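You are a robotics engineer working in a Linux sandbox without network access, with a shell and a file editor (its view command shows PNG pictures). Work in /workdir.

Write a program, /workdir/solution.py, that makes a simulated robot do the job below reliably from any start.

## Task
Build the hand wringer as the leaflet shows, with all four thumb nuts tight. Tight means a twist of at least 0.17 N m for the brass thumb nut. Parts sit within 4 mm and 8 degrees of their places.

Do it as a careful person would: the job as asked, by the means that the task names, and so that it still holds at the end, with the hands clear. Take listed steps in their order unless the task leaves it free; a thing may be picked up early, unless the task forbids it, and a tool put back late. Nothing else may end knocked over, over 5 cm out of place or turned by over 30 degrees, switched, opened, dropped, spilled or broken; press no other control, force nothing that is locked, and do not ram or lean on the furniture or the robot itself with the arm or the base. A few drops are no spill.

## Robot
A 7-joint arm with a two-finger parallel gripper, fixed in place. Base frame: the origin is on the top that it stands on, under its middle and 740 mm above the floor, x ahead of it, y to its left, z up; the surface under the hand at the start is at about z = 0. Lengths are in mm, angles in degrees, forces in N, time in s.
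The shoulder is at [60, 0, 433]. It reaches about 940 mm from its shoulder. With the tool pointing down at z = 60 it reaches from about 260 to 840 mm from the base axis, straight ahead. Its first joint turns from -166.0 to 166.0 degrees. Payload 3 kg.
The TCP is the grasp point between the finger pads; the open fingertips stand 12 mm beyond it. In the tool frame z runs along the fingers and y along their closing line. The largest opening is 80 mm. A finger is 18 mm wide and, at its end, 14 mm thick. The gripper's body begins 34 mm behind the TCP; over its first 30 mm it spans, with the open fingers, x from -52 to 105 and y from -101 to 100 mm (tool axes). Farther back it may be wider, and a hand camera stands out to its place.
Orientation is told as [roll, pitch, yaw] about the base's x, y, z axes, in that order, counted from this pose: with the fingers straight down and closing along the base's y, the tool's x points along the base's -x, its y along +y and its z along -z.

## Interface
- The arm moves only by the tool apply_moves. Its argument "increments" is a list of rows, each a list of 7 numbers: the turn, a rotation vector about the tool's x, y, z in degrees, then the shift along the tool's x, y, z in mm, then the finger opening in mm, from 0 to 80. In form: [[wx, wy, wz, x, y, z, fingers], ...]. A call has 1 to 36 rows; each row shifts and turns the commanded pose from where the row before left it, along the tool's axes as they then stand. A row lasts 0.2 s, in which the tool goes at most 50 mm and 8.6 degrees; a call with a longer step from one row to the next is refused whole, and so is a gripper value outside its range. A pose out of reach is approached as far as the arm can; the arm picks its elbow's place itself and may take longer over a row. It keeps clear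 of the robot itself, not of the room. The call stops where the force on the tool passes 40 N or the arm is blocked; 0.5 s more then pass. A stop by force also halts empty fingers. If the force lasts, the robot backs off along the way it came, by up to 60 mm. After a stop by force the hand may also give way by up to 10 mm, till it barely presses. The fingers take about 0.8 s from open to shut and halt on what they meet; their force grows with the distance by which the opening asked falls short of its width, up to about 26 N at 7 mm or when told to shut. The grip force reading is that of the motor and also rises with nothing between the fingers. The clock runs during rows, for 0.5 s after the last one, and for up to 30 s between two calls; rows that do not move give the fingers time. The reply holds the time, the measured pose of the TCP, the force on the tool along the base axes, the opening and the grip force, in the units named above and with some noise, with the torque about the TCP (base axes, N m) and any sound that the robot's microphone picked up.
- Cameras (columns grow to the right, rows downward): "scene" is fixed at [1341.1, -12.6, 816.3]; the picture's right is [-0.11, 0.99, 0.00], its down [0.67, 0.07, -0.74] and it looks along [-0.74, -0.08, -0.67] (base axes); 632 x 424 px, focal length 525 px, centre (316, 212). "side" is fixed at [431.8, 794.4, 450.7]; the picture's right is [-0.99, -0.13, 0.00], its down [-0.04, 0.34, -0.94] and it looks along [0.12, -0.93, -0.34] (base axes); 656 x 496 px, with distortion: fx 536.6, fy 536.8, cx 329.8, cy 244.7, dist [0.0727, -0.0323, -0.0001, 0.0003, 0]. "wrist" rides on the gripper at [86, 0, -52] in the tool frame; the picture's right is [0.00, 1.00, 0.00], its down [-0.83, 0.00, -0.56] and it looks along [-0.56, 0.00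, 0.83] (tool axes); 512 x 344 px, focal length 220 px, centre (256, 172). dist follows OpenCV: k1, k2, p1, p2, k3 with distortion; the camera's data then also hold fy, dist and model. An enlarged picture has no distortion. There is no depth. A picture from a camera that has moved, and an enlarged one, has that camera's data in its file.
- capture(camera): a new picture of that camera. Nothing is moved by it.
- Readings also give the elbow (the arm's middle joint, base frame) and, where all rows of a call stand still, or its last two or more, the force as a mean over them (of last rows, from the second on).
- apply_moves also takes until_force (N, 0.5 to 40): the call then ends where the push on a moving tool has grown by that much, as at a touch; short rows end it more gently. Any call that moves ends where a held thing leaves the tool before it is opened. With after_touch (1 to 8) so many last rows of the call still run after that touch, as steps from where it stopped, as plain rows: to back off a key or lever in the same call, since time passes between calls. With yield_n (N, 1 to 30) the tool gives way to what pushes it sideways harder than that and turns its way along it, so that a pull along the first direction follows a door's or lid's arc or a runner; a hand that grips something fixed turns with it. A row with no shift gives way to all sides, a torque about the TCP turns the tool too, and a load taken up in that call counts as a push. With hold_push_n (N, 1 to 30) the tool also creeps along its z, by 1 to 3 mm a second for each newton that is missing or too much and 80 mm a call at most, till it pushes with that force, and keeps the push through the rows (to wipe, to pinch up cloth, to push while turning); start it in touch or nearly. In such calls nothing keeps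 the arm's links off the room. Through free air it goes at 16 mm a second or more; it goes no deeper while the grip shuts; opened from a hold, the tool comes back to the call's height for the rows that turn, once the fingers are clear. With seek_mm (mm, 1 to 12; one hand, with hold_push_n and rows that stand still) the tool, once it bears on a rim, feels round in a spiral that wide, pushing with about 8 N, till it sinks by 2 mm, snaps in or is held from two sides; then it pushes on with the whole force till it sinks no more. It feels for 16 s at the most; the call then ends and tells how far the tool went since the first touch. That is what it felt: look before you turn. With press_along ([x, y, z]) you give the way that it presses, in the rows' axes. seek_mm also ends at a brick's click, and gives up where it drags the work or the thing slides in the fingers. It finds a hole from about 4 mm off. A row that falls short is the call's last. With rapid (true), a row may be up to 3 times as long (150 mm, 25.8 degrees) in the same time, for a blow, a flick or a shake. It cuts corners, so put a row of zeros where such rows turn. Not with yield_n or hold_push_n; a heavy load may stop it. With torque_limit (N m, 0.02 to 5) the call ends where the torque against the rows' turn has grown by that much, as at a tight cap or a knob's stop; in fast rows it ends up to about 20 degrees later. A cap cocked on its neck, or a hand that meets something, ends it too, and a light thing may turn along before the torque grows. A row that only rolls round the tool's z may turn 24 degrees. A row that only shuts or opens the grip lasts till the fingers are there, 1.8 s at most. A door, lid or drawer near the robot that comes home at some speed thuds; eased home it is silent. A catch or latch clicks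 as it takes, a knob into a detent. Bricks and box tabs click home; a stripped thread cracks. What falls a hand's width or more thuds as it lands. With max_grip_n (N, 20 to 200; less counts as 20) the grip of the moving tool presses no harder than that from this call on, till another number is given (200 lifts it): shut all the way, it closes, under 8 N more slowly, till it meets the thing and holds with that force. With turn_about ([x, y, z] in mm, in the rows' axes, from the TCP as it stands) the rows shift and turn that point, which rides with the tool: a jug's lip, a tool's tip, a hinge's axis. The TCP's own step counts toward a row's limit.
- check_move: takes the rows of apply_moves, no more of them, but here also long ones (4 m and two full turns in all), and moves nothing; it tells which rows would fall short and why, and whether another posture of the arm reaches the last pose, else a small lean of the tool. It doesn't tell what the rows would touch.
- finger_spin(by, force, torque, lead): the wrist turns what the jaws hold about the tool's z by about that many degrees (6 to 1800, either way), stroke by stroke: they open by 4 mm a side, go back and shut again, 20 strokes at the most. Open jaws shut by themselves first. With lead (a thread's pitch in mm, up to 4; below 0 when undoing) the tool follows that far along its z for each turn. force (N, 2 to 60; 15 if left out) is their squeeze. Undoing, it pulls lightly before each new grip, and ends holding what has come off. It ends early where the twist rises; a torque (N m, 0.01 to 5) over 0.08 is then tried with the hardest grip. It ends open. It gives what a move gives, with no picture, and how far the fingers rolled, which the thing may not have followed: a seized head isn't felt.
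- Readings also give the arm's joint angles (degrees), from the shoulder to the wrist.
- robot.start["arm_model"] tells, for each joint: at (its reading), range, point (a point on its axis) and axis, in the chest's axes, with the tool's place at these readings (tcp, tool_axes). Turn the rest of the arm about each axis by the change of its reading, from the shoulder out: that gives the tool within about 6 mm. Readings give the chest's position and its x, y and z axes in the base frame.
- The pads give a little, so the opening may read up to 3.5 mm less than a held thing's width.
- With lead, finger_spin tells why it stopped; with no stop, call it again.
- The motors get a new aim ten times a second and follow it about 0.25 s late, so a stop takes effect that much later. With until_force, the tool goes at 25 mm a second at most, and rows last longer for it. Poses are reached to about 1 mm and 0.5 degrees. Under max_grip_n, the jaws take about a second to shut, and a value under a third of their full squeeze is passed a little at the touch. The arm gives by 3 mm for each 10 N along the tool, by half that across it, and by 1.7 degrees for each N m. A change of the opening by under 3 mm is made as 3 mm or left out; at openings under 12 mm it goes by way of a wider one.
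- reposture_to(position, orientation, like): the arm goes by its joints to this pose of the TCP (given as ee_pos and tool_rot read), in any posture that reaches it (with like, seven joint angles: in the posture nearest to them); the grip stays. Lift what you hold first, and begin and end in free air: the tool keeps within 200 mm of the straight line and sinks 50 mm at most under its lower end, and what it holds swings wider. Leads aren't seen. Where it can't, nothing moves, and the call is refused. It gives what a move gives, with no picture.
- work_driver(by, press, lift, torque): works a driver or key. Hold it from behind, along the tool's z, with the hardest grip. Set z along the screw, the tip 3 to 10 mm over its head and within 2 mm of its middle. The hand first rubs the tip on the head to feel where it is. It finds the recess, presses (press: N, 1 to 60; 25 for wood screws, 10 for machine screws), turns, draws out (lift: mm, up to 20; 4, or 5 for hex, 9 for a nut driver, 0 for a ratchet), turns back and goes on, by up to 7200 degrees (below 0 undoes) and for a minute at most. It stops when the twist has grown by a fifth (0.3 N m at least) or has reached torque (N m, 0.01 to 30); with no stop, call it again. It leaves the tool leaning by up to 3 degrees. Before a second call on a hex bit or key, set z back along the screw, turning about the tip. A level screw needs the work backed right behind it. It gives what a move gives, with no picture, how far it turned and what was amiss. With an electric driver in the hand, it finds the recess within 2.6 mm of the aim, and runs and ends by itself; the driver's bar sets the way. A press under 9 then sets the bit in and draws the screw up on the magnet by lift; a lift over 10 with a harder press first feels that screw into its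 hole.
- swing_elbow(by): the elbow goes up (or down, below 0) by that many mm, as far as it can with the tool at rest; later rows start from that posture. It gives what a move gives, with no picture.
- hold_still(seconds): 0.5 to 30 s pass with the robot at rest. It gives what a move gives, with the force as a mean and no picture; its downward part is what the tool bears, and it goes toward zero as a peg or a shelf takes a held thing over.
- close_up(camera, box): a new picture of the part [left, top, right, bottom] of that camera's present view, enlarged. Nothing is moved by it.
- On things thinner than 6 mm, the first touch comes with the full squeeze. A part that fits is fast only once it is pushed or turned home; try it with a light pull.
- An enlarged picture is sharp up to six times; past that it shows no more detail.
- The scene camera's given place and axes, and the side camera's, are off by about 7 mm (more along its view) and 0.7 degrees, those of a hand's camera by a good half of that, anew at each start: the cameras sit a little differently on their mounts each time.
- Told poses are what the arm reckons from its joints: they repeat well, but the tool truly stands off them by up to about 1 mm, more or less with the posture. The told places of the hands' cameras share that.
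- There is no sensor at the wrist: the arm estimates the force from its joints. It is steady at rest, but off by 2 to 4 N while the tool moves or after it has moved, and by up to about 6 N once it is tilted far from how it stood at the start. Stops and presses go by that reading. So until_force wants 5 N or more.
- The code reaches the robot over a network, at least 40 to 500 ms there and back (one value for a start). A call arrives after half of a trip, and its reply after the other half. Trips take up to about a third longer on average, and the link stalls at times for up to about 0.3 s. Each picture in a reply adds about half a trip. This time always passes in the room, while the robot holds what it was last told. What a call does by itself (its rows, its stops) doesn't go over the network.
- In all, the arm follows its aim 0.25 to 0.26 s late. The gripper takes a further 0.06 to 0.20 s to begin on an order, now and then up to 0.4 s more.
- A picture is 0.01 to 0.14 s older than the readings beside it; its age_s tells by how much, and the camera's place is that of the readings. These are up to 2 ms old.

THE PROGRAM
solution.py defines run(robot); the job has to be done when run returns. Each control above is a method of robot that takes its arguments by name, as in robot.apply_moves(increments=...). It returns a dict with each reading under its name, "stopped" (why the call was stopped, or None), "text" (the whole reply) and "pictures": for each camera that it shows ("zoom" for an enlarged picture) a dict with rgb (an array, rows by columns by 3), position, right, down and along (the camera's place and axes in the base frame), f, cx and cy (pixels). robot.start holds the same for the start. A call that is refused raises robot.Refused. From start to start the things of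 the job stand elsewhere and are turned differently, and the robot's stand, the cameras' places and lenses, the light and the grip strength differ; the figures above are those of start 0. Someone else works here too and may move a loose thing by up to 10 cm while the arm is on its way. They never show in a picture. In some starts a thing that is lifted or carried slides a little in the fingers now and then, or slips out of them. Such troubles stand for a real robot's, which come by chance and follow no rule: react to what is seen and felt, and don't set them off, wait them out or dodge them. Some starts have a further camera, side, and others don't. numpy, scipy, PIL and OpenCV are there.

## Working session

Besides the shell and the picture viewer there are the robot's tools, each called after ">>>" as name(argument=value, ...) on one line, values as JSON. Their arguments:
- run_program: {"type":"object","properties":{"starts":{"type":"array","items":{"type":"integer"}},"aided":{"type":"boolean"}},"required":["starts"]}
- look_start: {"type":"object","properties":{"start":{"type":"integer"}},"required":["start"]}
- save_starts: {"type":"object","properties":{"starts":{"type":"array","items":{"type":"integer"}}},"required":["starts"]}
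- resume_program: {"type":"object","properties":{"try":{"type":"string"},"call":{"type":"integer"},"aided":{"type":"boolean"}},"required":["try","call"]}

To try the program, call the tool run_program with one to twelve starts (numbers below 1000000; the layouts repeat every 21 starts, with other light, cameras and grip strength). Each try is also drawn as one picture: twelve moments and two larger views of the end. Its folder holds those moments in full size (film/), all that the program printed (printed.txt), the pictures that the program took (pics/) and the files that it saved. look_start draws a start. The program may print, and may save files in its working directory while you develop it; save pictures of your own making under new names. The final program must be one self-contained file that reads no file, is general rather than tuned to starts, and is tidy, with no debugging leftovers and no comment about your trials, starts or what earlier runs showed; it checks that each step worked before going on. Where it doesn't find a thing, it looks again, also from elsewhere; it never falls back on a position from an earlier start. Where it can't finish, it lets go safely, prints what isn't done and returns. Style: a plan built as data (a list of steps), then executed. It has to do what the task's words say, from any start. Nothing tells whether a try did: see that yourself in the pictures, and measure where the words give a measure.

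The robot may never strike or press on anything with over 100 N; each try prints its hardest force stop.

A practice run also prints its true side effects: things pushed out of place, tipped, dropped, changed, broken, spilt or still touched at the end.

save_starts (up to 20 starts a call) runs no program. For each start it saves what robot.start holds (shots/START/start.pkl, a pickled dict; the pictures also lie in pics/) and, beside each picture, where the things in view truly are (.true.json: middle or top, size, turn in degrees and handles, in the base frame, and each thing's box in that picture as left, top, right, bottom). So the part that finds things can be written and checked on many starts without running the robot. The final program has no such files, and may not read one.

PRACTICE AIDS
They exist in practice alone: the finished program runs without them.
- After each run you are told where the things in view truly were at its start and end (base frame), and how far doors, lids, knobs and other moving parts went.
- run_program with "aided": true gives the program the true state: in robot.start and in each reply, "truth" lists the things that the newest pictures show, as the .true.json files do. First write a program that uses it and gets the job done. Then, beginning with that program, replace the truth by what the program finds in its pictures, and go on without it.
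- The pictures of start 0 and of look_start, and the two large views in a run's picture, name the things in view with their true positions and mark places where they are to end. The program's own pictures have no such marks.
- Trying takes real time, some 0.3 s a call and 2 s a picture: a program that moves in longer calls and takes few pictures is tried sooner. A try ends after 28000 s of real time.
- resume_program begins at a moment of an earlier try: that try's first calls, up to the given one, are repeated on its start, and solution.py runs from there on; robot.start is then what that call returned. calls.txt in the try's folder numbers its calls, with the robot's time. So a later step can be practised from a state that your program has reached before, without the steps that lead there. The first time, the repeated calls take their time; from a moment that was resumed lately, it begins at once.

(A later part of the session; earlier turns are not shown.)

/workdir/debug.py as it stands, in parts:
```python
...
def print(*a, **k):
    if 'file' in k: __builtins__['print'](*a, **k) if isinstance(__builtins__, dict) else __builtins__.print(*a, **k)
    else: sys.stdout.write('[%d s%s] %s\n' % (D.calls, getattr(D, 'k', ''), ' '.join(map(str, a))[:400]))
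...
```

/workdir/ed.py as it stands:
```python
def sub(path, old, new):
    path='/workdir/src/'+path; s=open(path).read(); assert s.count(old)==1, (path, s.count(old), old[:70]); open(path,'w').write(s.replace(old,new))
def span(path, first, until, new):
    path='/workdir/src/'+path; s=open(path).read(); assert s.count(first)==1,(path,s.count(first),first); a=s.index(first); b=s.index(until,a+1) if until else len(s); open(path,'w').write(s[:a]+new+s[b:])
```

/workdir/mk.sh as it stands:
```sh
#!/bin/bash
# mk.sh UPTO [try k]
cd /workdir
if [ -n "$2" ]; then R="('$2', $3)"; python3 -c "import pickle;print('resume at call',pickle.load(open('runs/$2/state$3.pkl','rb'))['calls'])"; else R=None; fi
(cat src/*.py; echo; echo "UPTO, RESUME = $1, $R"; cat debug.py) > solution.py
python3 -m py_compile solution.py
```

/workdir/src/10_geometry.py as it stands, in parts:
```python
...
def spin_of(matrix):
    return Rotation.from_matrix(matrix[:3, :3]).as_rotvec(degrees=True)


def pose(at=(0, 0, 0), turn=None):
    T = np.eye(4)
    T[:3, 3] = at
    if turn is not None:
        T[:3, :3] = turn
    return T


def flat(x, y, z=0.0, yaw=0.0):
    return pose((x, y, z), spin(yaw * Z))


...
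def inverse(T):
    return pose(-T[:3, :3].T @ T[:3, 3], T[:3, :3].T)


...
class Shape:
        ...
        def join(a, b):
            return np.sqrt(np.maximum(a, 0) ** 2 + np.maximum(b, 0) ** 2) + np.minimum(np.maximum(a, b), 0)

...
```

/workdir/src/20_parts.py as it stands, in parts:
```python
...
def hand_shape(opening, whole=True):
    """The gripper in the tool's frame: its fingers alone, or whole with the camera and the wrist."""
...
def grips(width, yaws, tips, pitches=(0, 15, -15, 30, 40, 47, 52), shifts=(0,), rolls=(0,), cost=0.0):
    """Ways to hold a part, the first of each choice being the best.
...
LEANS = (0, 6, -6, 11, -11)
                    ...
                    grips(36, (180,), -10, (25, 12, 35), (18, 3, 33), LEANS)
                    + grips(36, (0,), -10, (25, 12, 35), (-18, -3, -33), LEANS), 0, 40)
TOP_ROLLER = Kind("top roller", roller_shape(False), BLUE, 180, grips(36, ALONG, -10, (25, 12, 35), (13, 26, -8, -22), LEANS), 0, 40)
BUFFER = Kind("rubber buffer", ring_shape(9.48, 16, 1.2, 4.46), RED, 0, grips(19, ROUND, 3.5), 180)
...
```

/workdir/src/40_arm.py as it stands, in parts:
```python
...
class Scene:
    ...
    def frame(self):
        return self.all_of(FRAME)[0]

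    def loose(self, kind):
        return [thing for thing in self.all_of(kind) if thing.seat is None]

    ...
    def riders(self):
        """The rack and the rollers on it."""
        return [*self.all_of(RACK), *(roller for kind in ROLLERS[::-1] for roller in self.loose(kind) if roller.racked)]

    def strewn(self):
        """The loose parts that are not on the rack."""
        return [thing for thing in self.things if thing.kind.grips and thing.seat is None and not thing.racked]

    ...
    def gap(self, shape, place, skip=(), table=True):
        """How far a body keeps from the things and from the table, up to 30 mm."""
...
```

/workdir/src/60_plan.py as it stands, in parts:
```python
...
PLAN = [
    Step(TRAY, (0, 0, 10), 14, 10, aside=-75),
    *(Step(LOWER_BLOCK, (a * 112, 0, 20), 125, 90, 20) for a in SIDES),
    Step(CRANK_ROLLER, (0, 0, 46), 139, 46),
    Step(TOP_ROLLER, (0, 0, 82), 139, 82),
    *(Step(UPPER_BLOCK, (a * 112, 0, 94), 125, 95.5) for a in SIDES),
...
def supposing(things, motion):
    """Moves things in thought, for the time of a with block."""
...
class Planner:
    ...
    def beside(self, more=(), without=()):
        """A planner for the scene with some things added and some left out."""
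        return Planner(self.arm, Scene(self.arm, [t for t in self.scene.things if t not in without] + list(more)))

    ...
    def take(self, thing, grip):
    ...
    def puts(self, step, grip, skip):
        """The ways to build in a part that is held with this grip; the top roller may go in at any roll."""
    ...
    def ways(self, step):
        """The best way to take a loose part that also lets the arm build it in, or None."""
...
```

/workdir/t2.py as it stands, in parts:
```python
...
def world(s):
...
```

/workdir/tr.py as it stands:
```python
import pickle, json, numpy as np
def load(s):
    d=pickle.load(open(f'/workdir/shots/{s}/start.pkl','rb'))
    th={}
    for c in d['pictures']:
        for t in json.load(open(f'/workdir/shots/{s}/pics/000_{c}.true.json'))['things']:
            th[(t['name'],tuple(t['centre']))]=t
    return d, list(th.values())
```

View /workdir/runs/042_start13/pics/000_scene.png

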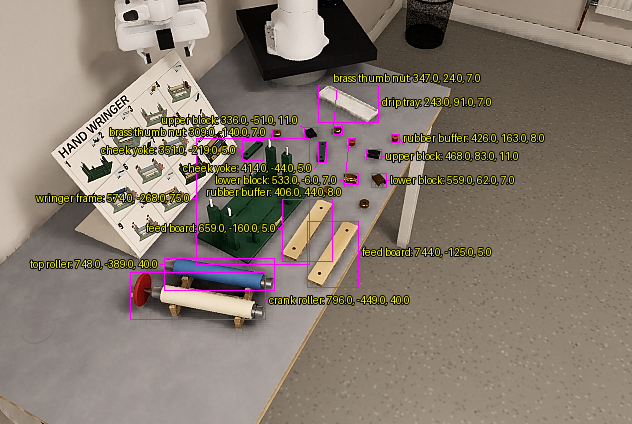

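View /workdir/runs/042_start13/pics/000_side.png

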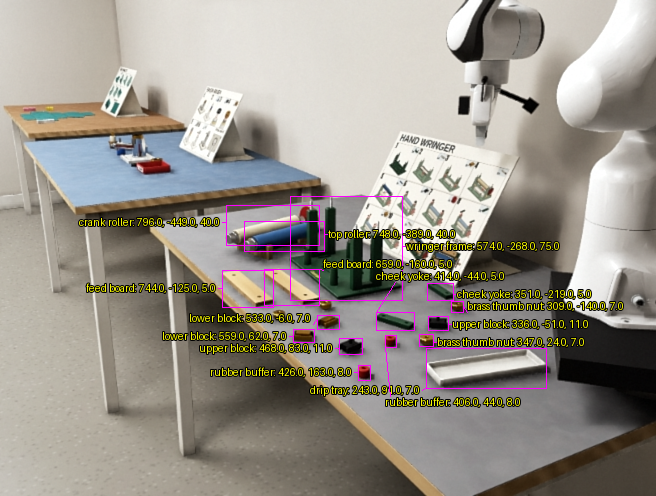

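```bash
cd /workdir && export OMP_NUM_THREADS=1 OPENBLAS_NUM_THREADS=1; cat > /tmp/l13.py <<'EOF'
import sys; sys.path.insert(0,'/workdir')
from t2 import *
arm,sc,pl=world(13)
for st in PLAN[:3]:
    t=sc.loose(st.kind)[0]; t.seat=flat(*st.seat); t.place=sc.frame.place@t.seat
R=sc.riders(); home=R[0].place
pl=pl.beside(without=sc.strewn()); sc2=pl.scene
print('gap now',[sc.gap(t.kind.shape,t.place,R,table=False) for t in R])
for side in (0,-20,-40):
  for turn in (0,-10,-20,-28):
    row=[]
    for d in range(0,80,10):
        M=home@flat(side,d,0,turn)@inverse(home)
        with supposing(R,M):
            g=min(sc2.gap(t.kind.shape,t.place,R,table=False) for t in R)
            g2=min(sc.gap(t.kind.shape,t.place,R,table=False) for t in R)
            tk=pl.ways(PLAN[3]) if g>2 else None
        row.append('%3d/%3d/%s'%(g,g2,'%3d'%tk.cost if tk else '  -'))
    print(side,turn,' '.join(row))
EOF
python3 /tmp/l13.py
```

```text
gap now [30.0, np.float32(30.0), 30.0]
0 0  30/ 30/  -  30/ 30/  -  24/ 24/  -  19/ 19/  -  16/ 16/  -  13/ 13/  -   9/  9/  -   0/  0/  -
0 -10  30/ 30/  -  30/ 30/  -  30/ 30/  -  27/ 27/  -  18/ 18/  -   8/  8/  -   0/  0/  -  -5/ -5/  -
0 -20  30/ 30/  -  30/ 30/  -  25/ 25/  -  15/ 15/  -   6/  6/  -  -3/ -3/  -  -4/ -4/  -  -5/ -5/  -
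0 -28  30/ 30/  -  24/ 24/  -  15/ 15/  -   5/  5/  -  -3/ -3/  -  -4/ -4/  -  -5/ -5/  - -12/-12/  -
-20 0  30/ 30/  -  25/ 25/  -  15/ 15/  -   5/  5/  -  -1/ -1/  -  -3/ -3/  -  -5/ -5/  -  -5/ -5/  -
-20 -10  30/ 30/  -  30/ 30/  -  29/ 29/  -  19/ 19/  -  11/ 11/  -   7/  7/  -   3/  3/  -  -3/ -3/  -
-20 -20  30/ 30/  -  28/ 28/  -  21/ 21/  -  16/ 16/  -  12/ 12/  -   3/  3/  -  -4/ -4/  -  -5/ -5/  -
-20 -28  24/ 24/  -  19/ 19/  -  16/ 16/  -  12/ 12/  -   2/  2/ 61  -5/ -5/  -  -5/ -5/  -  -5/ -5/  -
-40 0  30/ 30/  -  27/ 27/  -  17/ 17/  -   8/  8/  -   0/  0/  -  -5/ -5/  -  -5/ -5/  -  -5/ -5/  -
-40 -10  30/ 30/  -  30/ 30/  -  29/ 29/  -  19/ 19/  -   9/  9/  -   0/  0/  -  -5/ -5/  -  -5/ -5/  -
-40 -20  30/ 30/  -  23/ 23/  -  13/ 13/  -   3/  3/  -  -5/ -5/  -  -2/ -2/  -  -1/ -1/  -  -5/ -5/  -
-40 -28   9/  9/  -   2/  2/  -  -2/ -2/  -  -4/ -4/  -  -5/ -5/  -  -2/ -2/  -  -5/ -5/  -  -5/ -5/  -
```

```bash
cd /workdir && export OMP_NUM_THREADS=1 OPENBLAS_NUM_THREADS=1; cat > /tmp/l13.py <<'EOF'
import sys; sys.path.insert(0,'/workdir')
from t2 import *
arm,sc,pl=world(13)
for st in PLAN[:3]:
    t=sc.loose(st.kind)[0]; t.seat=flat(*st.seat); t.place=sc.frame.place@t.seat
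R=sc.riders(); home=R[0].place; top,crank=R[1:]
for parked in (0,1):
  p=pl.beside(without=sc.strewn()+[top]*parked)
  for d in (0,30,55):
    with supposing(R,pose(d*home[:3,1])):
        ok=[]
        for tips in (-10,-6,-3):
          for yaw,sg in ((180,1),(0,-1)):
            for g in grips(36,(yaw,),tips,(25,12,35,0,-12,45),[sg*s for s in (18,3,33,48)],[a*r for r in (0,6,11,14,17,20,24,28,33) for a in (1,-1)]):
                if p.take(crank,g):
                    roll=round(spin_of(g.tool@inverse(g.upright))[0]); ok.append((abs(roll),tips,yaw,g.pitch,round(g.upright[0,3]),any(True for _ in p.puts(PLAN[3],g,[crank]))))
        print('parked',parked,'d',d,len(ok),sorted(set(ok))[:10])
EOF
python3 /tmp/l13.py; cat v/o2.txt
```

```text
parked 0 d 0 0 []
parked 0 d 30 2 [(17, -3, 0, 0, 33, True), (17, -3, 180, 0, 33, False)]
parked 0 d 55 0 []
parked 1 d 0 0 []
parked 1 d 30 23 [(17, -3, 0, 0, 33, True), (17, -3, 180, 0, 33, False), (20, -10, 0, 0, 48, True), (20, -10, 0, 12, 18, True), (20, -10, 180, -12, 18, False), (20, -10, 180, 0, 48, False), (20, -6, 0, 0, 48, True), (20, -6, 0, 12, 18, True), (20, -6, 0, 12, 33, True), (20, -6, 0, 12, 48, False)]
parked 1 d 55 8 [(11, -10, 0, 12, 48, False), (11, -10, 180, -12, 48, False), (14, -6, 0, 25, 48, False), (14, -3, 0, 25, 48, False), (17, -10, 0, 25, 48, False), (17, -6, 0, 25, 48, False), (17, -3, 0, 25, 48, False), (20, -3, 0, 35, 48, False)]
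# 0 26 0
# 1 52 0
# 2 78 0
```

```bash
cd /workdir && export OMP_NUM_THREADS=1 OPENBLAS_NUM_THREADS=1; cat > /tmp/l13.py <<'EOF'
import sys; sys.path.insert(0,'/workdir')
from t2 import *
arm,sc,pl=world(13)
for st in PLAN[:3]:
    t=sc.loose(st.kind)[0]; t.seat=flat(*st.seat); t.place=sc.frame.place@t.seat
R=sc.riders(); home=R[0].place; top,crank=R[1:]
p=pl.beside(without=sc.strewn())
for d in (15,20,25,30,35,40,45,50):
    with supposing(R,pose(d*home[:3,1])):
        ok=[]
        for tips in (-10,-7,-5,-3):
          for yaw,sg in ((0,-1),):
            for g in grips(36,(yaw,),tips,(12,6,0,-6),[sg*s for s in (18,28,38,48)],[a*r for r in (11,13,15,17,19) for a in (1,-1)]):
                tk=p.take(crank,g)
                if tk and any(True for _ in p.puts(PLAN[3],g,[crank])):
                    roll=round(spin_of(g.tool@inverse(g.upright))[0]); ok.append((tips,abs(roll),g.pitch,round(g.upright[0,3]),round(float(p.scene.gap(hand_shape(round(tk.opening)),crank.place@g.tool,[crank])),1),round(tk.cost-g.cost)))
        print('d',d,len(ok),sorted(set(ok))[:12])
EOF
python3 /tmp/l13.py; cat v/o2.txt
```

```text
d 15 0 []
d 20 0 []
d 25 0 []
d 30 2 [(-3, 17, -6, 48, 2.8, 38), (-3, 17, 0, 38, 2.9, 38)]
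d 35 9 [(-5, 17, 0, 38, 2.1, 31), (-5, 17, 0, 48, 2.1, 32), (-3, 15, -6, 48, 2.8, 29), (-3, 15, 0, 38, 2.8, 30), (-3, 15, 6, 28, 2.8, 31), (-3, 17, 0, 38, 2.9, 28), (-3, 17, 0, 48, 2.9, 28), (-3, 17, 6, 28, 2.9, 28), (-3, 17, 6, 38, 2.9, 29)]
d 40 15 [(-7, 15, 0, 38, 2.5, 32), (-7, 15, 0, 48, 2.5, 33), (-5, 15, -6, 48, 2.2, 31), (-5, 15, 0, 38, 3.2, 28), (-5, 15, 0, 48, 3.6, 27), (-5, 15, 6, 28, 2.9, 29), (-5, 15, 6, 38, 3.4, 28), (-3, 13, -6, 48, 3.1, 29), (-3, 13, 0, 38, 3.6, 28), (-3, 15, -6, 48, 2.4, 21), (-3, 15, 0, 38, 2.8, 20), (-3, 15, 0, 48, 2.8, 20)]
d 45 17 [(-7, 13, -6, 48, 2.4, 23), (-7, 13, 0, 38, 2.4, 24), (-7, 13, 0, 48, 2.4, 24), (-7, 13, 6, 28, 2.0, 25), (-7, 13, 6, 38, 2.4, 25), (-7, 13, 12, 28, 2.0, 31), (-5, 13, -6, 48, 2.6, 21), (-5, 13, 0, 38, 3.2, 20), (-5, 13, 0, 48, 3.6, 19), (-5, 13, 6, 38, 3.6, 20), (-5, 13, 12, 28, 3.4, 24), (-3, 11, -6, 48, 3.2, 30)]
d 50 19 [(-10, 11, -6, 48, 2.6, 26), (-10, 11, 0, 38, 3.0, 25), (-10, 11, 0, 48, 3.0, 27), (-10, 11, 6, 38, 3.0, 28), (-7, 11, -6, 48, 2.9, 22), (-7, 11, 0, 38, 3.2, 22), (-7, 11, 0, 48, 3.3, 22), (-7, 11, 6, 38, 3.3, 23), (-7, 11, 12, 28, 3.3, 28), (-5, 11, -6, 48, 3.1, 20), (-5, 11, 0, 38, 3.2, 20), (-5, 11, 0, 48, 3.3, 21)]
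# 0 26 0
# 1 52 0
# 2 78 0
```

```bash
cd /workdir && export OMP_NUM_THREADS=1 OPENBLAS_NUM_THREADS=1; python3 - <<'EOF'
from ed import *
sub('20_parts.py','''                    + grips(36, (0,), -10, (25, 12, 35), (-18, -3, -33), LEANS), 0, 40)''','''                    + grips(36, (0,), -10, (25, 12, 35), (-18, -3, -33), LEANS)
                    + grips(36, (0,), -7, (6, 0), (-28, -38), (11, -11, 13, -13, 15, -15), cost=50), 0, 40)''')
EOF
python3 t3.py plain "[13]"; cat v/o2.txt
```

```text
13 [haul 45] [haul -15] 39s
cases 0 failed 0
# 0 26 0
# 1 52 0
# 2 78 0
# 3 104 0
# 4 130 0
```

```bash
cd /workdir && ./mk.sh 17
```

```text
(no output)
```

>>> run_program(starts=[13,8,9,15,17,20,12,1,3,5,6,34], aided=true)

```text
start 13: the program ran to its end; ended at 522 s after 277 calls; force stops 0; side effects: wr top is still touched; picture: runs/043_start13/film.png
truly, at the start (base frame, mm): wringer frame middle [574.0, -268.0, 75.0], turned 131.0 degrees; drip tray middle [243.0, 91.0, 7.0], turned -148.0 degrees; crank roller middle [796.0, -449.0, 40.0], turned -120.0 degrees; top roller middle [748.0, -389.0, 40.0], turned -120.0 degrees; lower block middle [559.0, 62.0, 7.0], turned 100.0 degrees; upper block middle [336.0, -51.0, 11.0], turned 99.0 degrees; rubber buffer middle [426.0, 163.0, 8.0], turned 127.0 degrees; cheek yoke middle [414.0, -44.0, 5.0], turned -112.0 degrees; feed board middle [744.0, -125.0, 5.0], turned 134.0 degrees; lower block middle [533.0, -6.0, 7.0], turned 152.0 degrees; upper block middle [468.0, 83.0, 11.0], turned 147.0 degrees; rubber buffer middle [406.0, 44.0, 8.0], turned 127.0 degrees; cheek yoke middle [351.0, -219.0, 5.0], turned -141.0 degrees; feed board middle [659.0, -160.0, 5.0], turned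 135.0 degrees; brass thumb nut middle [309.0, -140.0, 7.0], turned 154.0 degrees; brass thumb nut middle [347.0, 24.0, 7.0], turned 131.0 degrees
truly, at the end (base frame, mm): wringer frame middle [574.0, -268.0, 75.0], turned 131.0 degrees; drip tray middle [573.0, -267.0, 17.0], turned 131.0 degrees; crank roller middle [555.0, -247.0, 46.0], turned 131.0 degrees; top roller middle [569.0, -266.0, 307.0], turned 130.0 degrees; lower block middle [501.0, -183.0, 27.0], turned 131.0 degrees; upper block middle [336.0, -51.0, 11.0], turned 99.0 degrees; rubber buffer middle [426.0, 163.0, 8.0], turned 127.0 degrees; cheek yoke middle [414.0, -44.0, 5.0], turned -112.0 degrees; feed board middle [744.0, -125.0, 5.0], turned 134.0 degrees; lower block middle [647.0, -353.0, 27.0], turned 131.0 degrees; upper block middle [468.0, 83.0, 11.0], turned 147.0 degrees; rubber buffer middle [406.0, 44.0, 8.0], turned 127.0 degrees; cheek yoke middle [351.0, -219.0, 5.0], turned -141.0 degrees; feed board middle [659.0, -160.0, 5.0], turned 135.0 degrees; brass thumb nut middle [309.0, -140.0, 7.0], turned 154.0 degrees; brass thumb nut middle [347.0, 24.0, 7.0], turned 131.0 degrees
[70 s0] Setback: the drip tray has to be taken another way.
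[178 s3] Setback: the crank roller has to be taken another way.
[250 s4] Setback: the top roller doesn't go into its seat.
[268 s4] Setback: the top roller doesn't go into its seat.
[269 s4] Setback: there is no free way for the arm.
[270 s4] Setback: there is no free way for the arm.
[271 s4] Setback: there is no free way for the arm.
[272 s4] Setback: there is no free way for the arm.
[272 s4] GAVE UP
[272 s4] Setback: there is no free way for the arm.
[273 s4] Setback: there is no free way for the arm.
[274 s4] Setback: there is no free way for the arm.
[275 s4] Setback: there is no free way for the arm.
[276 s4] Setback: there is no free way for the arm.
[277 s4] Setback: there is no free way for the arm.
[277 s4] calls 277 real 769

start 8: the program ran to its end; ended at 1397 s after 743 calls; force stops 0; side effects: none; picture: runs/043_start8/film.png
truly, at the start (base frame, mm): wringer frame middle [556.0, -266.0, 75.0], turned 134.0 degrees; drip tray middle [249.0, 47.0, 7.0], turned -128.0 degrees; crank roller middle [757.0, -488.0, 40.0], turned -144.0 degrees; top roller middle [737.0, -413.0, 40.0], turned -144.0 degrees; lower block middle [532.0, 33.0, 7.0], turned 127.0 degrees; upper block middle [558.0, -91.0, 11.0], turned 171.0 degrees; rubber buffer middle [461.0, -29.0, 8.0], turned 137.0 degrees; cheek yoke middle [383.0, -11.0, 5.0], turned -113.0 degrees; feed board middle [740.0, -151.0, 5.0], turned 133.0 degrees; lower block middle [467.0, 95.0, 7.0], turned 140.0 degrees; upper block middle [427.0, -132.0, 11.0], turned 102.0 degrees; rubber buffer middle [387.0, 124.0, 8.0], turned 104.0 degrees; cheek yoke middle [375.0, -82.0, 5.0], turned -143.0 degrees; feed board middle [707.0, -229.0, 5.0], turned 128.0 degrees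; brass thumb nut middle [377.0, -162.0, 7.0], turned 132.0 degrees; brass thumb nut middle [333.0, -129.0, 7.0], turned 160.0 degrees
truly, at the end (base frame, mm): wringer frame middle [556.0, -265.0, 75.0], turned 134.0 degrees; drip tray middle [557.0, -265.0, 17.0], turned 134.0 degrees; crank roller middle [537.0, -246.0, 46.0], turned 134.0 degrees; top roller middle [556.0, -265.0, 82.0], turned 134.0 degrees; lower block middle [635.0, -346.0, 27.0], turned 134.0 degrees; upper block middle [635.0, -346.0, 105.0], turned 134.0 degrees; rubber buffer middle [479.0, -184.0, 115.0], turned 105.0 degrees; cheek yoke middle [478.0, -185.0, 130.0], turned -45.0 degrees; feed board middle [517.0, -303.0, 53.0], turned -46.0 degrees; lower block middle [479.0, -185.0, 27.0], turned 134.0 degrees; upper block middle [478.0, -185.0, 105.0], turned -46.0 degrees; rubber buffer middle [635.0, -345.0, 115.0], turned 135.0 degrees; cheek yoke middle [634.0, -344.0, 130.0], turned 134.0 degrees; feed board middle [595.0, -227.0, 53.0], turned 134.0 degrees; brass thumb nut middle [652.0, -328.0, 142.0], turned 118.0 degrees; brass thumb nut middle [460.0, -203.0, 142.0], turned 143.0 degrees
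[112 s0] Setback: the drip tray doesn't go into its seat.
[121 s0] Setback: the drip tray has slipped out of the jaws.
[256 s4] Setback: the top roller doesn't go into its seat.
[743 s16] DONE
[743 s16] calls 743 real 2078

start 9: the program ran to its end; ended at 519 s after 259 calls; force stops 0; side effects: none; picture: runs/043_start9/film.png
truly, at the start (base frame, mm): wringer frame middle [539.0, -217.0, 75.0], turned 130.0 degrees; drip tray middle [257.0, 42.0, 7.0], turned -116.0 degrees; crank roller middle [779.0, -488.0, 40.0], turned -118.0 degrees; top roller middle [729.0, -429.0, 40.0], turned -118.0 degrees; lower block middle [536.0, 26.0, 7.0], turned 135.0 degrees; upper block middle [462.0, -50.0, 11.0], turned 127.0 degrees; rubber buffer middle [435.0, 160.0, 8.0], turned 111.0 degrees; cheek yoke middle [401.0, -9.0, 5.0], turned -141.0 degrees; feed board middle [703.0, -127.0, 5.0], turned 137.0 degrees; lower block middle [461.0, 91.0, 7.0], turned 116.0 degrees; upper block middle [500.0, 51.0, 11.0], turned 138.0 degrees; rubber buffer middle [389.0, 108.0, 8.0], turned 111.0 degrees; cheek yoke middle [364.0, -81.0, 5.0], turned -149.0 degrees; feed board middle [671.0, -177.0, 5.0], turned 135.0 degrees; brass thumb nut middle [376.0, -230.0, 7.0], turned 157.0 degrees; brass thumb nut middle [304.0, -108.0, 7.0], turned 144.0 degrees
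truly, at the end (base frame, mm): wringer frame middle [539.0, -217.0, 75.0], turned 130.0 degrees; drip tray middle [539.0, -216.0, 17.0], turned 130.0 degrees; crank roller middle [779.0, -488.0, 40.0], turned -118.0 degrees; top roller middle [729.0, -429.0, 40.0], turned -118.0 degrees; lower block middle [454.0, 113.0, 7.0], turned 7.0 degrees; upper block middle [480.0, -30.0, 11.0], turned -50.0 degrees; rubber buffer middle [435.0, 160.0, 8.0], turned 111.0 degrees; cheek yoke middle [401.0, -9.0, 5.0], turned -141.0 degrees; feed board middle [703.0, -127.0, 5.0], turned 137.0 degrees; lower block middle [611.0, -303.0, 27.0], turned 130.0 degrees; upper block middle [484.0, 129.0, 11.0], turned 139.0 degrees; rubber buffer middle [389.0, 108.0, 8.0], turned 111.0 degrees; cheek yoke middle [364.0, -81.0, 5.0], turned -149.0 degrees; feed board middle [671.0, -177.0, 5.0], turned 135.0 degrees; brass thumb nut middle [376.0, -230.0, 7.0], turned 157.0 degrees; brass thumb nut middle [304.0, -108.0, 7.0], turned 144.0 degrees
[142 s2] Setback: the lower block has slipped out of the jaws.
[214 s2] Setback: the lower block has slipped out of the jaws.
[234 s2] Setback: something is in the way of the jaws at the lower block.
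[242 s2] Setback: something is in the way of the jaws at the lower block.
[250 s2] Setback: something is in the way of the jaws at the lower block.
[258 s2] Setback: something is in the way of the jaws at the lower block.
[258 s2] GAVE UP
[259 s2] calls 259 real 730

start 15: the program ran to its end; ended at 1452 s after 795 calls; force stops 2, the hardest at 64 N; side effects: none; picture: runs/043_start15/film.png
truly, at the start (base frame, mm): wringer frame middle [566.0, -245.0, 75.0], turned 136.0 degrees; drip tray middle [222.0, -5.0, 7.0], turned -116.0 degrees; crank roller middle [800.0, -413.0, 40.0], turned -140.0 degrees; top roller middle [775.0, -340.0, 40.0], turned -140.0 degrees; lower block middle [581.0, -93.0, 7.0], turned 141.0 degrees; upper block middle [499.0, -3.0, 11.0], turned 155.0 degrees; rubber buffer middle [358.0, 71.0, 8.0], turned 130.0 degrees; cheek yoke middle [442.0, -65.0, 5.0], turned -133.0 degrees; feed board middle [719.0, -137.0, 5.0], turned 139.0 degrees; lower block middle [535.0, 88.0, 7.0], turned 130.0 degrees; upper block middle [391.0, 18.0, 11.0], turned 136.0 degrees; rubber buffer middle [448.0, 154.0, 8.0], turned 112.0 degrees; cheek yoke middle [398.0, -107.0, 5.0], turned -138.0 degrees; feed board middle [671.0, -177.0, 5.0], turned 135.0 degrees; brass thumb nut middle [347.0, -43.0, 7.0], turned 140.0 degrees; brass thumb nut middle [356.0, -123.0, 7.0], turned 150.0 degrees
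truly, at the end (base frame, mm): wringer frame middle [564.0, -249.0, 75.0], turned 136.0 degrees; drip tray middle [564.0, -248.0, 17.0], turned 136.0 degrees; crank roller middle [544.0, -228.0, 46.0], turned 136.0 degrees; top roller middle [565.0, -248.0, 82.0], turned -44.0 degrees; lower block middle [484.0, -171.0, 27.0], turned 136.0 degrees; upper block middle [645.0, -327.0, 105.0], turned 136.0 degrees; rubber buffer middle [484.0, -171.0, 115.0], turned 89.0 degrees; cheek yoke middle [645.0, -327.0, 130.0], turned 136.0 degrees; feed board middle [601.0, -210.0, 53.0], turned 136.0 degrees; lower block middle [645.0, -327.0, 27.0], turned 136.0 degrees; upper block middle [484.0, -171.0, 105.0], turned 136.0 degrees; rubber buffer middle [645.0, -328.0, 115.0], turned 141.0 degrees; cheek yoke middle [484.0, -171.0, 130.0], turned -44.0 degrees; feed board middle [527.0, -287.0, 53.0], turned 136.0 degrees; brass thumb nut middle [627.0, -345.0, 142.0], turned 92.0 degrees; brass thumb nut middle [466.0, -189.0, 142.0], turned 104.0 degrees
[204 s3] Setback: the crank roller has to be taken another way.
[231 s3] Setback: the crank roller doesn't go into its seat.
[253 s3] Setback: the crank roller doesn't go into its seat.
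[795 s16] DONE
[795 s16] calls 795 real 2111

start 17: the program ran to its end; ended at 1539 s after 772 calls; force stops 0; side effects: none; picture: runs/043_start17/film.png
truly, at the start (base frame, mm): wringer frame middle [479.0, -265.0, 75.0], turned 131.0 degrees; drip tray middle [213.0, 130.0, 7.0], turned -139.0 degrees; crank roller middle [739.0, -436.0, 40.0], turned -106.0 degrees; top roller middle [678.0, -389.0, 40.0], turned -106.0 degrees; lower block middle [439.0, -25.0, 7.0], turned 112.0 degrees; upper block middle [411.0, -91.0, 11.0], turned 134.0 degrees; rubber buffer middle [390.0, 167.0, 8.0], turned 174.0 degrees; cheek yoke middle [291.0, 13.0, 5.0], turned -136.0 degrees; feed board middle [645.0, -118.0, 5.0], turned 140.0 degrees; lower block middle [461.0, 46.0, 7.0], turned 144.0 degrees; upper block middle [363.0, 6.0, 11.0], turned 134.0 degrees; rubber buffer middle [362.0, 120.0, 8.0], turned 131.0 degrees; cheek yoke middle [341.0, -62.0, 5.0], turned -134.0 degrees; feed board middle [607.0, -178.0, 5.0], turned 138.0 degrees; brass thumb nut middle [182.0, -62.0, 7.0], turned 106.0 degrees; brass thumb nut middle [486.0, 8.0, 7.0], turned 132.0 degrees
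truly, at the end (base frame, mm): wringer frame middle [478.0, -265.0, 75.0], turned 131.0 degrees; drip tray middle [478.0, -264.0, 17.0], turned 131.0 degrees; crank roller middle [459.0, -243.0, 46.0], turned 131.0 degrees; top roller middle [479.0, -265.0, 82.0], turned -49.0 degrees; lower block middle [552.0, -349.0, 27.0], turned 131.0 degrees; upper block middle [405.0, -181.0, 105.0], turned 131.0 degrees; rubber buffer middle [552.0, -350.0, 115.0], turned -177.0 degrees; cheek yoke middle [405.0, -180.0, 130.0], turned -49.0 degrees; feed board middle [519.0, -229.0, 53.0], turned 131.0 degrees; lower block middle [404.0, -180.0, 27.0], turned 131.0 degrees; upper block middle [552.0, -349.0, 105.0], turned 131.0 degrees; rubber buffer middle [405.0, -181.0, 115.0], turned 147.0 degrees; cheek yoke middle [552.0, -349.0, 130.0], turned -48.0 degrees; feed board middle [438.0, -300.0, 53.0], turned 131.0 degrees; brass thumb nut middle [423.0, -164.0, 142.0], turned -180.0 degrees; brass thumb nut middle [386.0, -197.0, 142.0], turned 54.0 degrees
[377 s8] Setback: the jaws have not closed on the rubber buffer.
[383 s8] Setback: the rubber buffer is no longer where it lay.
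[772 s16] DONE
[772 s16] calls 772 real 2052

start 20: the program ran to its end; ended at 1217 s after 708 calls; force stops 0; side effects: none; picture: runs/043_start20/film.png
truly, at the start (base frame, mm): wringer frame middle [550.0, -92.0, 75.0], turned -165.0 degrees; drip tray middle [180.0, -145.0, 7.0], turned -82.0 degrees; crank roller middle [863.0, -119.0, 40.0], turned -69.0 degrees; top roller middle [786.0, -117.0, 40.0], turned -69.0 degrees; lower block middle [364.0, 133.0, 7.0], turned -171.0 degrees; upper block middle [374.0, 43.0, 11.0], turned 179.0 degrees; rubber buffer middle [304.0, 143.0, 8.0], turned -166.0 degrees; cheek yoke middle [302.0, -31.0, 5.0], turned -88.0 degrees; feed board middle [690.0, 109.0, 5.0], turned 177.0 degrees; lower block middle [276.0, 96.0, 7.0], turned -176.0 degrees; upper block middle [302.0, 24.0, 11.0], turned -172.0 degrees; rubber buffer middle [211.0, -11.0, 8.0], turned 155.0 degrees; cheek yoke middle [295.0, -69.0, 5.0], turned -96.0 degrees; feed board middle [600.0, 49.0, 5.0], turned 180.0 degrees; brass thumb nut middle [320.0, -244.0, 7.0], turned 166.0 degrees; brass thumb nut middle [322.0, -150.0, 7.0], turned 175.0 degrees
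truly, at the end (base frame, mm): wringer frame middle [550.0, -92.0, 75.0], turned -165.0 degrees; drip tray middle [550.0, -92.0, 17.0], turned 15.0 degrees; crank roller middle [523.0, -99.0, 46.0], turned -165.0 degrees; top roller middle [549.0, -92.0, 82.0], turned -165.0 degrees; lower block middle [659.0, -62.0, 27.0], turned -165.0 degrees; upper block middle [658.0, -63.0, 105.0], turned -165.0 degrees; rubber buffer middle [658.0, -62.0, 115.0], turned 119.0 degrees; cheek yoke middle [658.0, -63.0, 130.0], turned -165.0 degrees; feed board middle [564.0, -144.0, 53.0], turned -165.0 degrees; lower block middle [442.0, -122.0, 27.0], turned 16.0 degrees; upper block middle [442.0, -121.0, 105.0], turned 15.0 degrees; rubber buffer middle [441.0, -122.0, 115.0], turned 80.0 degrees; cheek yoke middle [442.0, -122.0, 130.0], turned -165.0 degrees; feed board middle [535.0, -40.0, 53.0], turned -165.0 degrees; brass thumb nut middle [652.0, -38.0, 142.0], turned -158.0 degrees; brass thumb nut middle [449.0, -146.0, 142.0], turned -179.0 degrees
[708 s16] DONE
[708 s16] calls 708 real 1761

start 12: the program ran to its end; ended at 1329 s after 741 calls; force stops 0; side effects: none; picture: runs/043_start12/film.png
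truly, at the start (base frame, mm): wringer frame middle [439.0, -237.0, 75.0], turned 125.0 degrees; drip tray middle [256.0, 130.0, 7.0], turned -118.0 degrees; crank roller middle [776.0, -416.0, 40.0], turned -133.0 degrees; top roller middle [742.0, -346.0, 40.0], turned -133.0 degrees; lower block middle [444.0, -3.0, 7.0], turned 136.0 degrees; upper block middle [389.0, 13.0, 11.0], turned 161.0 degrees; rubber buffer middle [409.0, 86.0, 8.0], turned 126.0 degrees; cheek yoke middle [310.0, -7.0, 5.0], turned -114.0 degrees; feed board middle [658.0, -131.0, 5.0], turned 124.0 degrees; lower block middle [469.0, 82.0, 7.0], turned 130.0 degrees; upper block middle [344.0, 44.0, 11.0], turned 122.0 degrees; rubber buffer middle [335.0, 96.0, 8.0], turned 145.0 degrees; cheek yoke middle [256.0, -22.0, 5.0], turned -140.0 degrees; feed board middle [600.0, -177.0, 5.0], turned 135.0 degrees; brass thumb nut middle [219.0, -141.0, 7.0], turned 164.0 degrees; brass thumb nut middle [294.0, -95.0, 7.0], turned 115.0 degrees
truly, at the end (base frame, mm): wringer frame middle [439.0, -236.0, 75.0], turned 124.0 degrees; drip tray middle [438.0, -236.0, 17.0], turned 124.0 degrees; crank roller middle [424.0, -213.0, 46.0], turned 124.0 degrees; top roller middle [439.0, -236.0, 82.0], turned 124.0 degrees; lower block middle [503.0, -329.0, 27.0], turned 125.0 degrees; upper block middle [503.0, -329.0, 105.0], turned 124.0 degrees; rubber buffer middle [503.0, -329.0, 115.0], turned 145.0 degrees; cheek yoke middle [503.0, -329.0, 130.0], turned -55.0 degrees; feed board middle [394.0, -267.0, 53.0], turned 124.0 degrees; lower block middle [375.0, -144.0, 27.0], turned 124.0 degrees; upper block middle [376.0, -144.0, 105.0], turned 124.0 degrees; rubber buffer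 middle [376.0, -144.0, 115.0], turned -164.0 degrees; cheek yoke middle [377.0, -144.0, 130.0], turned -55.0 degrees; feed board middle [483.0, -206.0, 53.0], turned 125.0 degrees; brass thumb nut middle [482.0, -343.0, 142.0], turned -145.0 degrees; brass thumb nut middle [355.0, -158.0, 142.0], turned -71.0 degrees
[124 s2] Setback: the lower block is no longer where it lay.
[141 s2] Setback: the lower block is no longer where it lay.
[158 s2] Setback: the lower block is no longer where it lay.
[699 s16] Setback: the feed board has slipped out of the jaws.
[741 s16] DONE
[741 s16] calls 741 real 1935

start 1: the program ran to its end; ended at 1384 s after 691 calls; force stops 0; side effects: none; picture: runs/043_start1/film.png
truly, at the start (base frame, mm): wringer frame middle [524.0, 206.0, 75.0], turned 178.0 degrees; drip tray middle [133.0, 321.0, 7.0], turned -83.0 degrees; crank roller middle [839.0, 275.0, 40.0], turned -94.0 degrees; top roller middle [769.0, 309.0, 40.0], turned -94.0 degrees; lower block middle [372.0, 423.0, 7.0], turned 178.0 degrees; upper block middle [311.0, 328.0, 11.0], turned 160.0 degrees; rubber buffer middle [199.0, 303.0, 8.0], turned 154.0 degrees; cheek yoke middle [250.0, 257.0, 5.0], turned -93.0 degrees; feed board middle [580.0, 412.0, 5.0], turned -179.0 degrees; lower block middle [312.0, 385.0, 7.0], turned 156.0 degrees; upper block middle [262.0, 323.0, 11.0], turned -171.0 degrees; rubber buffer middle [223.0, 345.0, 8.0], turned 177.0 degrees; cheek yoke middle [335.0, 193.0, 5.0], turned -91.0 degrees; feed board middle [602.0, 336.0, 5.0], turned -178.0 degrees; brass thumb nut middle [374.0, 57.0, 7.0], turned 180.0 degrees; brass thumb nut middle [228.0, 173.0, 7.0], turned 168.0 degrees
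truly, at the end (base frame, mm): wringer frame middle [524.0, 206.0, 75.0], turned 179.0 degrees; drip tray middle [523.0, 206.0, 17.0], turned 179.0 degrees; crank roller middle [496.0, 206.0, 46.0], turned 179.0 degrees; top roller middle [523.0, 206.0, 82.0], turned -1.0 degrees; lower block middle [411.0, 208.0, 27.0], turned 179.0 degrees; upper block middle [635.0, 203.0, 105.0], turned 179.0 degrees; rubber buffer middle [411.0, 208.0, 115.0], turned 123.0 degrees; cheek yoke middle [635.0, 202.0, 130.0], turned 179.0 degrees; feed board middle [522.0, 152.0, 53.0], turned 179.0 degrees; lower block middle [636.0, 203.0, 27.0], turned 179.0 degrees; upper block middle [411.0, 208.0, 105.0], turned 179.0 degrees; rubber buffer middle [635.0, 202.0, 115.0], turned -154.0 degrees; cheek yoke middle [411.0, 208.0, 130.0], turned -1.0 degrees; feed board middle [602.0, 336.0, 5.0], turned -178.0 degrees; brass thumb nut middle [635.0, 178.0, 142.0], turned 159.0 degrees; brass thumb nut middle [411.0, 183.0, 142.0], turned 132.0 degrees
[649 s16] Setback: something is in the way of the jaws at the feed board.
[657 s16] Setback: something is in the way of the jaws at the feed board.
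[665 s16] Setback: something is in the way of the jaws at the feed board.
[673 s16] Setback: something is in the way of the jaws at the feed board.
[681 s16] Setback: something is in the way of the jaws at the feed board.
[690 s16] Setback: something is in the way of the jaws at the feed board.
[690 s16] GAVE UP
[691 s16] calls 691 real 1905

start 3: the program ran to its end; ended at 1619 s after 762 calls; force stops 0; side effects: pressed on partition with the arm or base; picture: runs/043_start3/film.png
truly, at the start (base frame, mm): wringer frame middle [472.0, 164.0, 75.0], turned 176.0 degrees; drip tray middle [98.0, 281.0, 7.0], turned -79.0 degrees; crank roller middle [798.0, 149.0, 40.0], turned -79.0 degrees; top roller middle [722.0, 163.0, 40.0], turned -79.0 degrees; lower block middle [309.0, 334.0, 7.0], turned -169.0 degrees; upper block middle [305.0, 261.0, 11.0], turned -169.0 degrees; rubber buffer middle [190.0, 383.0, 8.0], turned 180.0 degrees; cheek yoke middle [221.0, 210.0, 5.0], turned -89.0 degrees; feed board middle [559.0, 384.0, 5.0], turned -178.0 degrees; lower block middle [248.0, 353.0, 7.0], turned -161.0 degrees; upper block middle [220.0, 294.0, 11.0], turned 157.0 degrees; rubber buffer middle [173.0, 273.0, 8.0], turned -180.0 degrees; cheek yoke middle [216.0, 152.0, 5.0], turned -81.0 degrees; feed board middle [568.0, 309.0, 5.0], turned 170.0 degrees; brass thumb nut middle [298.0, 173.0, 7.0], turned 157.0 degrees; brass thumb nut middle [271.0, 58.0, 7.0], turned -170.0 degrees
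truly, at the end (base frame, mm): wringer frame middle [472.0, 164.0, 75.0], turned 176.0 degrees; drip tray middle [471.0, 163.0, 17.0], turned -4.0 degrees; crank roller middle [443.0, 166.0, 46.0], turned 176.0 degrees; top roller middle [472.0, 164.0, 82.0], turned -4.0 degrees; lower block middle [584.0, 155.0, 27.0], turned 176.0 degrees; upper block middle [360.0, 173.0, 105.0], turned 176.0 degrees; rubber buffer middle [583.0, 155.0, 115.0], turned -170.0 degrees; cheek yoke middle [584.0, 156.0, 130.0], turned -4.0 degrees; feed board middle [559.0, 384.0, 5.0], turned -178.0 degrees; lower block middle [360.0, 173.0, 27.0], turned 176.0 degrees; upper block middle [583.0, 155.0, 105.0], turned 176.0 degrees; rubber buffer middle [360.0, 173.0, 115.0], turned -109.0 degrees; cheek yoke middle [360.0, 173.0, 130.0], turned -5.0 degrees; feed board middle [568.0, 309.0, 5.0], turned 170.0 degrees; brass thumb nut middle [582.0, 130.0, 142.0], turned -175.0 degrees; brass thumb nut middle [358.0, 148.0, 142.0], turned 146.0 degrees
[116 s0] Setback: the drip tray doesn't go into its seat.
[133 s0] Setback: the drip tray doesn't go into its seat.
[166 s0] Setback: the drip tray doesn't go into its seat.
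[183 s0] Setback: the drip tray doesn't go into its seat.
[748 s14] Setback: the arm was stopped: stopped in row 2: the arm was blocked (forearm on something outside); the commanded pose is now the measured one.
[750 s14] Setback: there is no free way for the arm.
[753 s14] Setback: there is no free way for the arm.
[756 s14] Setback: there is no free way for the arm.
[758 s14] Setback: there is no free way for the arm.
[761 s14] Setback: there is no free way for the arm.
[761 s14] GAVE UP
[762 s14] calls 762 real 2181

start 5: the program ran to its end; ended at 1433 s after 792 calls; force stops 1, the hardest at 44 N; side effects: none; picture: runs/043_start5/film.png
truly, at the start (base frame, mm): wringer frame middle [530.0, -250.0, 75.0], turned 122.0 degrees; drip tray middle [244.0, 76.0, 7.0], turned -115.0 degrees; crank roller middle [807.0, -414.0, 40.0], turned -133.0 degrees; top roller middle [774.0, -344.0, 40.0], turned -133.0 degrees; lower block middle [584.0, 26.0, 7.0], turned 126.0 degrees; upper block middle [536.0, 38.0, 11.0], turned 136.0 degrees; rubber buffer middle [471.0, -3.0, 8.0], turned 161.0 degrees; cheek yoke middle [394.0, -5.0, 5.0], turned -133.0 degrees; feed board middle [743.0, -162.0, 5.0], turned 131.0 degrees; lower block middle [514.0, 95.0, 7.0], turned 128.0 degrees; upper block middle [459.0, -60.0, 11.0], turned 143.0 degrees; rubber buffer middle [452.0, 41.0, 8.0], turned 105.0 degrees; cheek yoke middle [347.0, -35.0, 5.0], turned -106.0 degrees; feed board middle [700.0, -210.0, 5.0], turned 134.0 degrees; brass thumb nut middle [348.0, -136.0, 7.0], turned 170.0 degrees; brass thumb nut middle [267.0, -85.0, 7.0], turned 141.0 degrees
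truly, at the end (base frame, mm): wringer frame middle [530.0, -250.0, 75.0], turned 122.0 degrees; drip tray middle [530.0, -250.0, 17.0], turned 123.0 degrees; crank roller middle [515.0, -227.0, 46.0], turned 122.0 degrees; top roller middle [531.0, -251.0, 82.0], turned -58.0 degrees; lower block middle [471.0, -156.0, 27.0], turned 122.0 degrees; upper block middle [589.0, -346.0, 105.0], turned 122.0 degrees; rubber buffer middle [471.0, -155.0, 115.0], turned 128.0 degrees; cheek yoke middle [472.0, -155.0, 130.0], turned 122.0 degrees; feed board middle [576.0, -222.0, 53.0], turned 122.0 degrees; lower block middle [589.0, -346.0, 27.0], turned 122.0 degrees; upper block middle [471.0, -155.0, 105.0], turned 122.0 degrees; rubber buffer middle [589.0, -346.0, 115.0], turned 77.0 degrees; cheek yoke middle [589.0, -346.0, 130.0], turned -58.0 degrees; feed board middle [485.0, -279.0, 53.0], turned 122.0 degrees; brass thumb nut middle [568.0, -359.0, 142.0], turned 137.0 degrees; brass thumb nut middle [450.0, -168.0, 142.0], turned 95.0 degrees
[147 s2] Setback: the lower block has slipped out of the jaws.
[204 s3] Setback: there is no free way for the arm.
[401 s8] Setback: the jaws have not closed on the rubber buffer.
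[406 s8] Setback: the rubber buffer is no longer where it lay.
[792 s16] DONE
[792 s16] calls 792 real 2078

start 6: the program ran to its end; ended at 1368 s after 675 calls; force stops 0; side effects: none; picture: runs/043_start6/film.png
truly, at the start (base frame, mm): wringer frame middle [517.0, -85.0, 75.0], turned -179.0 degrees; drip tray middle [180.0, -123.0, 7.0], turned -80.0 degrees; crank roller middle [881.0, -106.0, 40.0], turned -99.0 degrees; top roller middle [815.0, -67.0, 40.0], turned -99.0 degrees; lower block middle [386.0, 32.0, 7.0], turned -163.0 degrees; upper block middle [441.0, 137.0, 11.0], turned 178.0 degrees; rubber buffer middle [181.0, 22.0, 8.0], turned 169.0 degrees; cheek yoke middle [317.0, -29.0, 5.0], turned -61.0 degrees; feed board middle [603.0, 114.0, 5.0], turned 174.0 degrees; lower block middle [335.0, 129.0, 7.0], turned 170.0 degrees; upper block middle [275.0, 94.0, 11.0], turned 175.0 degrees; rubber buffer middle [281.0, 24.0, 8.0], turned 174.0 degrees; cheek yoke middle [295.0, -94.0, 5.0], turned -100.0 degrees; feed board middle [640.0, 41.0, 5.0], turned -174.0 degrees; brass thumb nut middle [345.0, -267.0, 7.0], turned 168.0 degrees; brass thumb nut middle [263.0, -171.0, 7.0], turned 156.0 degrees
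truly, at the end (base frame, mm): wringer frame middle [517.0, -84.0, 75.0], turned -179.0 degrees; drip tray middle [517.0, -85.0, 17.0], turned 1.0 degrees; crank roller middle [489.0, -84.0, 46.0], turned -179.0 degrees; top roller middle [518.0, -84.0, 82.0], turned -179.0 degrees; lower block middle [630.0, -82.0, 27.0], turned -179.0 degrees; upper block middle [630.0, -82.0, 105.0], turned -179.0 degrees; rubber buffer middle [405.0, -87.0, 115.0], turned 37.0 degrees; cheek yoke middle [405.0, -86.0, 130.0], turned 2.0 degrees; feed board middle [603.0, 114.0, 5.0], turned 174.0 degrees; lower block middle [405.0, -87.0, 27.0], turned -179.0 degrees; upper block middle [405.0, -87.0, 105.0], turned -179.0 degrees; rubber buffer middle [630.0, -82.0, 115.0], turned 54.0 degrees; cheek yoke middle [630.0, -83.0, 130.0], turned 1.0 degrees; feed board middle [640.0, 41.0, 5.0], turned -174.0 degrees; brass thumb nut middle [345.0, -267.0, 7.0], turned 168.0 degrees; brass thumb nut middle [263.0, -171.0, 7.0], turned 156.0 degrees
[104 s0] Setback: the drip tray has slipped out of the jaws.
[454 s9] Setback: the yoke has slipped out of the jaws.
[514 s10] Setback: the yoke has slipped out of the jaws.
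[537 s10] Setback: there is no free way for the arm.
[664 s12] Setback: the camera can't be brought there.
[666 s12] Setback: there is no free way for the arm.
[668 s12] Setback: there is no free way for the arm.
[670 s12] Setback: there is no free way for the arm.
[672 s12] Setback: there is no free way for the arm.
[674 s12] Setback: there is no free way for the arm.
[674 s12] GAVE UP
[675 s12] calls 675 real 1754

start 34: the program ran to its end; ended at 1179 s after 698 calls; force stops 0; side effects: none; picture: runs/043_start34/film.png
truly, at the start (base frame, mm): wringer frame middle [574.0, -268.0, 75.0], turned 131.0 degrees; drip tray middle [243.0, 91.0, 7.0], turned -148.0 degrees; crank roller middle [796.0, -449.0, 40.0], turned -120.0 degrees; top roller middle [748.0, -389.0, 40.0], turned -120.0 degrees; lower block middle [559.0, 62.0, 7.0], turned 100.0 degrees; upper block middle [336.0, -51.0, 11.0], turned 99.0 degrees; rubber buffer middle [426.0, 163.0, 8.0], turned 127.0 degrees; cheek yoke middle [414.0, -44.0, 5.0], turned -112.0 degrees; feed board middle [744.0, -125.0, 5.0], turned 134.0 degrees; lower block middle [533.0, -6.0, 7.0], turned 152.0 degrees; upper block middle [468.0, 83.0, 11.0], turned 147.0 degrees; rubber buffer middle [406.0, 44.0, 8.0], turned 127.0 degrees; cheek yoke middle [351.0, -219.0, 5.0], turned -141.0 degrees; feed board middle [659.0, -160.0, 5.0], turned 135.0 degrees; brass thumb nut middle [309.0, -140.0, 7.0], turned 154.0 degrees; brass thumb nut middle [347.0, 24.0, 7.0], turned 131.0 degrees
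truly, at the end (base frame, mm): wringer frame middle [574.0, -268.0, 75.0], turned 131.0 degrees; drip tray middle [573.0, -268.0, 17.0], turned 131.0 degrees; crank roller middle [555.0, -247.0, 46.0], turned 131.0 degrees; top roller middle [574.0, -268.0, 82.0], turned 131.0 degrees; lower block middle [647.0, -353.0, 27.0], turned 131.0 degrees; upper block middle [500.0, -184.0, 105.0], turned 131.0 degrees; rubber buffer middle [500.0, -184.0, 115.0], turned 79.0 degrees; cheek yoke middle [646.0, -354.0, 130.0], turned -49.0 degrees; feed board middle [614.0, -233.0, 53.0], turned 131.0 degrees; lower block middle [500.0, -183.0, 27.0], turned 131.0 degrees; upper block middle [646.0, -353.0, 105.0], turned 131.0 degrees; rubber buffer middle [646.0, -353.0, 115.0], turned 78.0 degrees; cheek yoke middle [500.0, -184.0, 130.0], turned -49.0 degrees; feed board middle [533.0, -303.0, 53.0], turned -49.0 degrees; brass thumb nut middle [628.0, -369.0, 142.0], turned 118.0 degrees; brass thumb nut middle [482.0, -200.0, 142.0], turned 64.0 degrees
[191 s3] Setback: the crank roller doesn't go into its seat.
[698 s16] DONE
[698 s16] calls 698 real 1794
```

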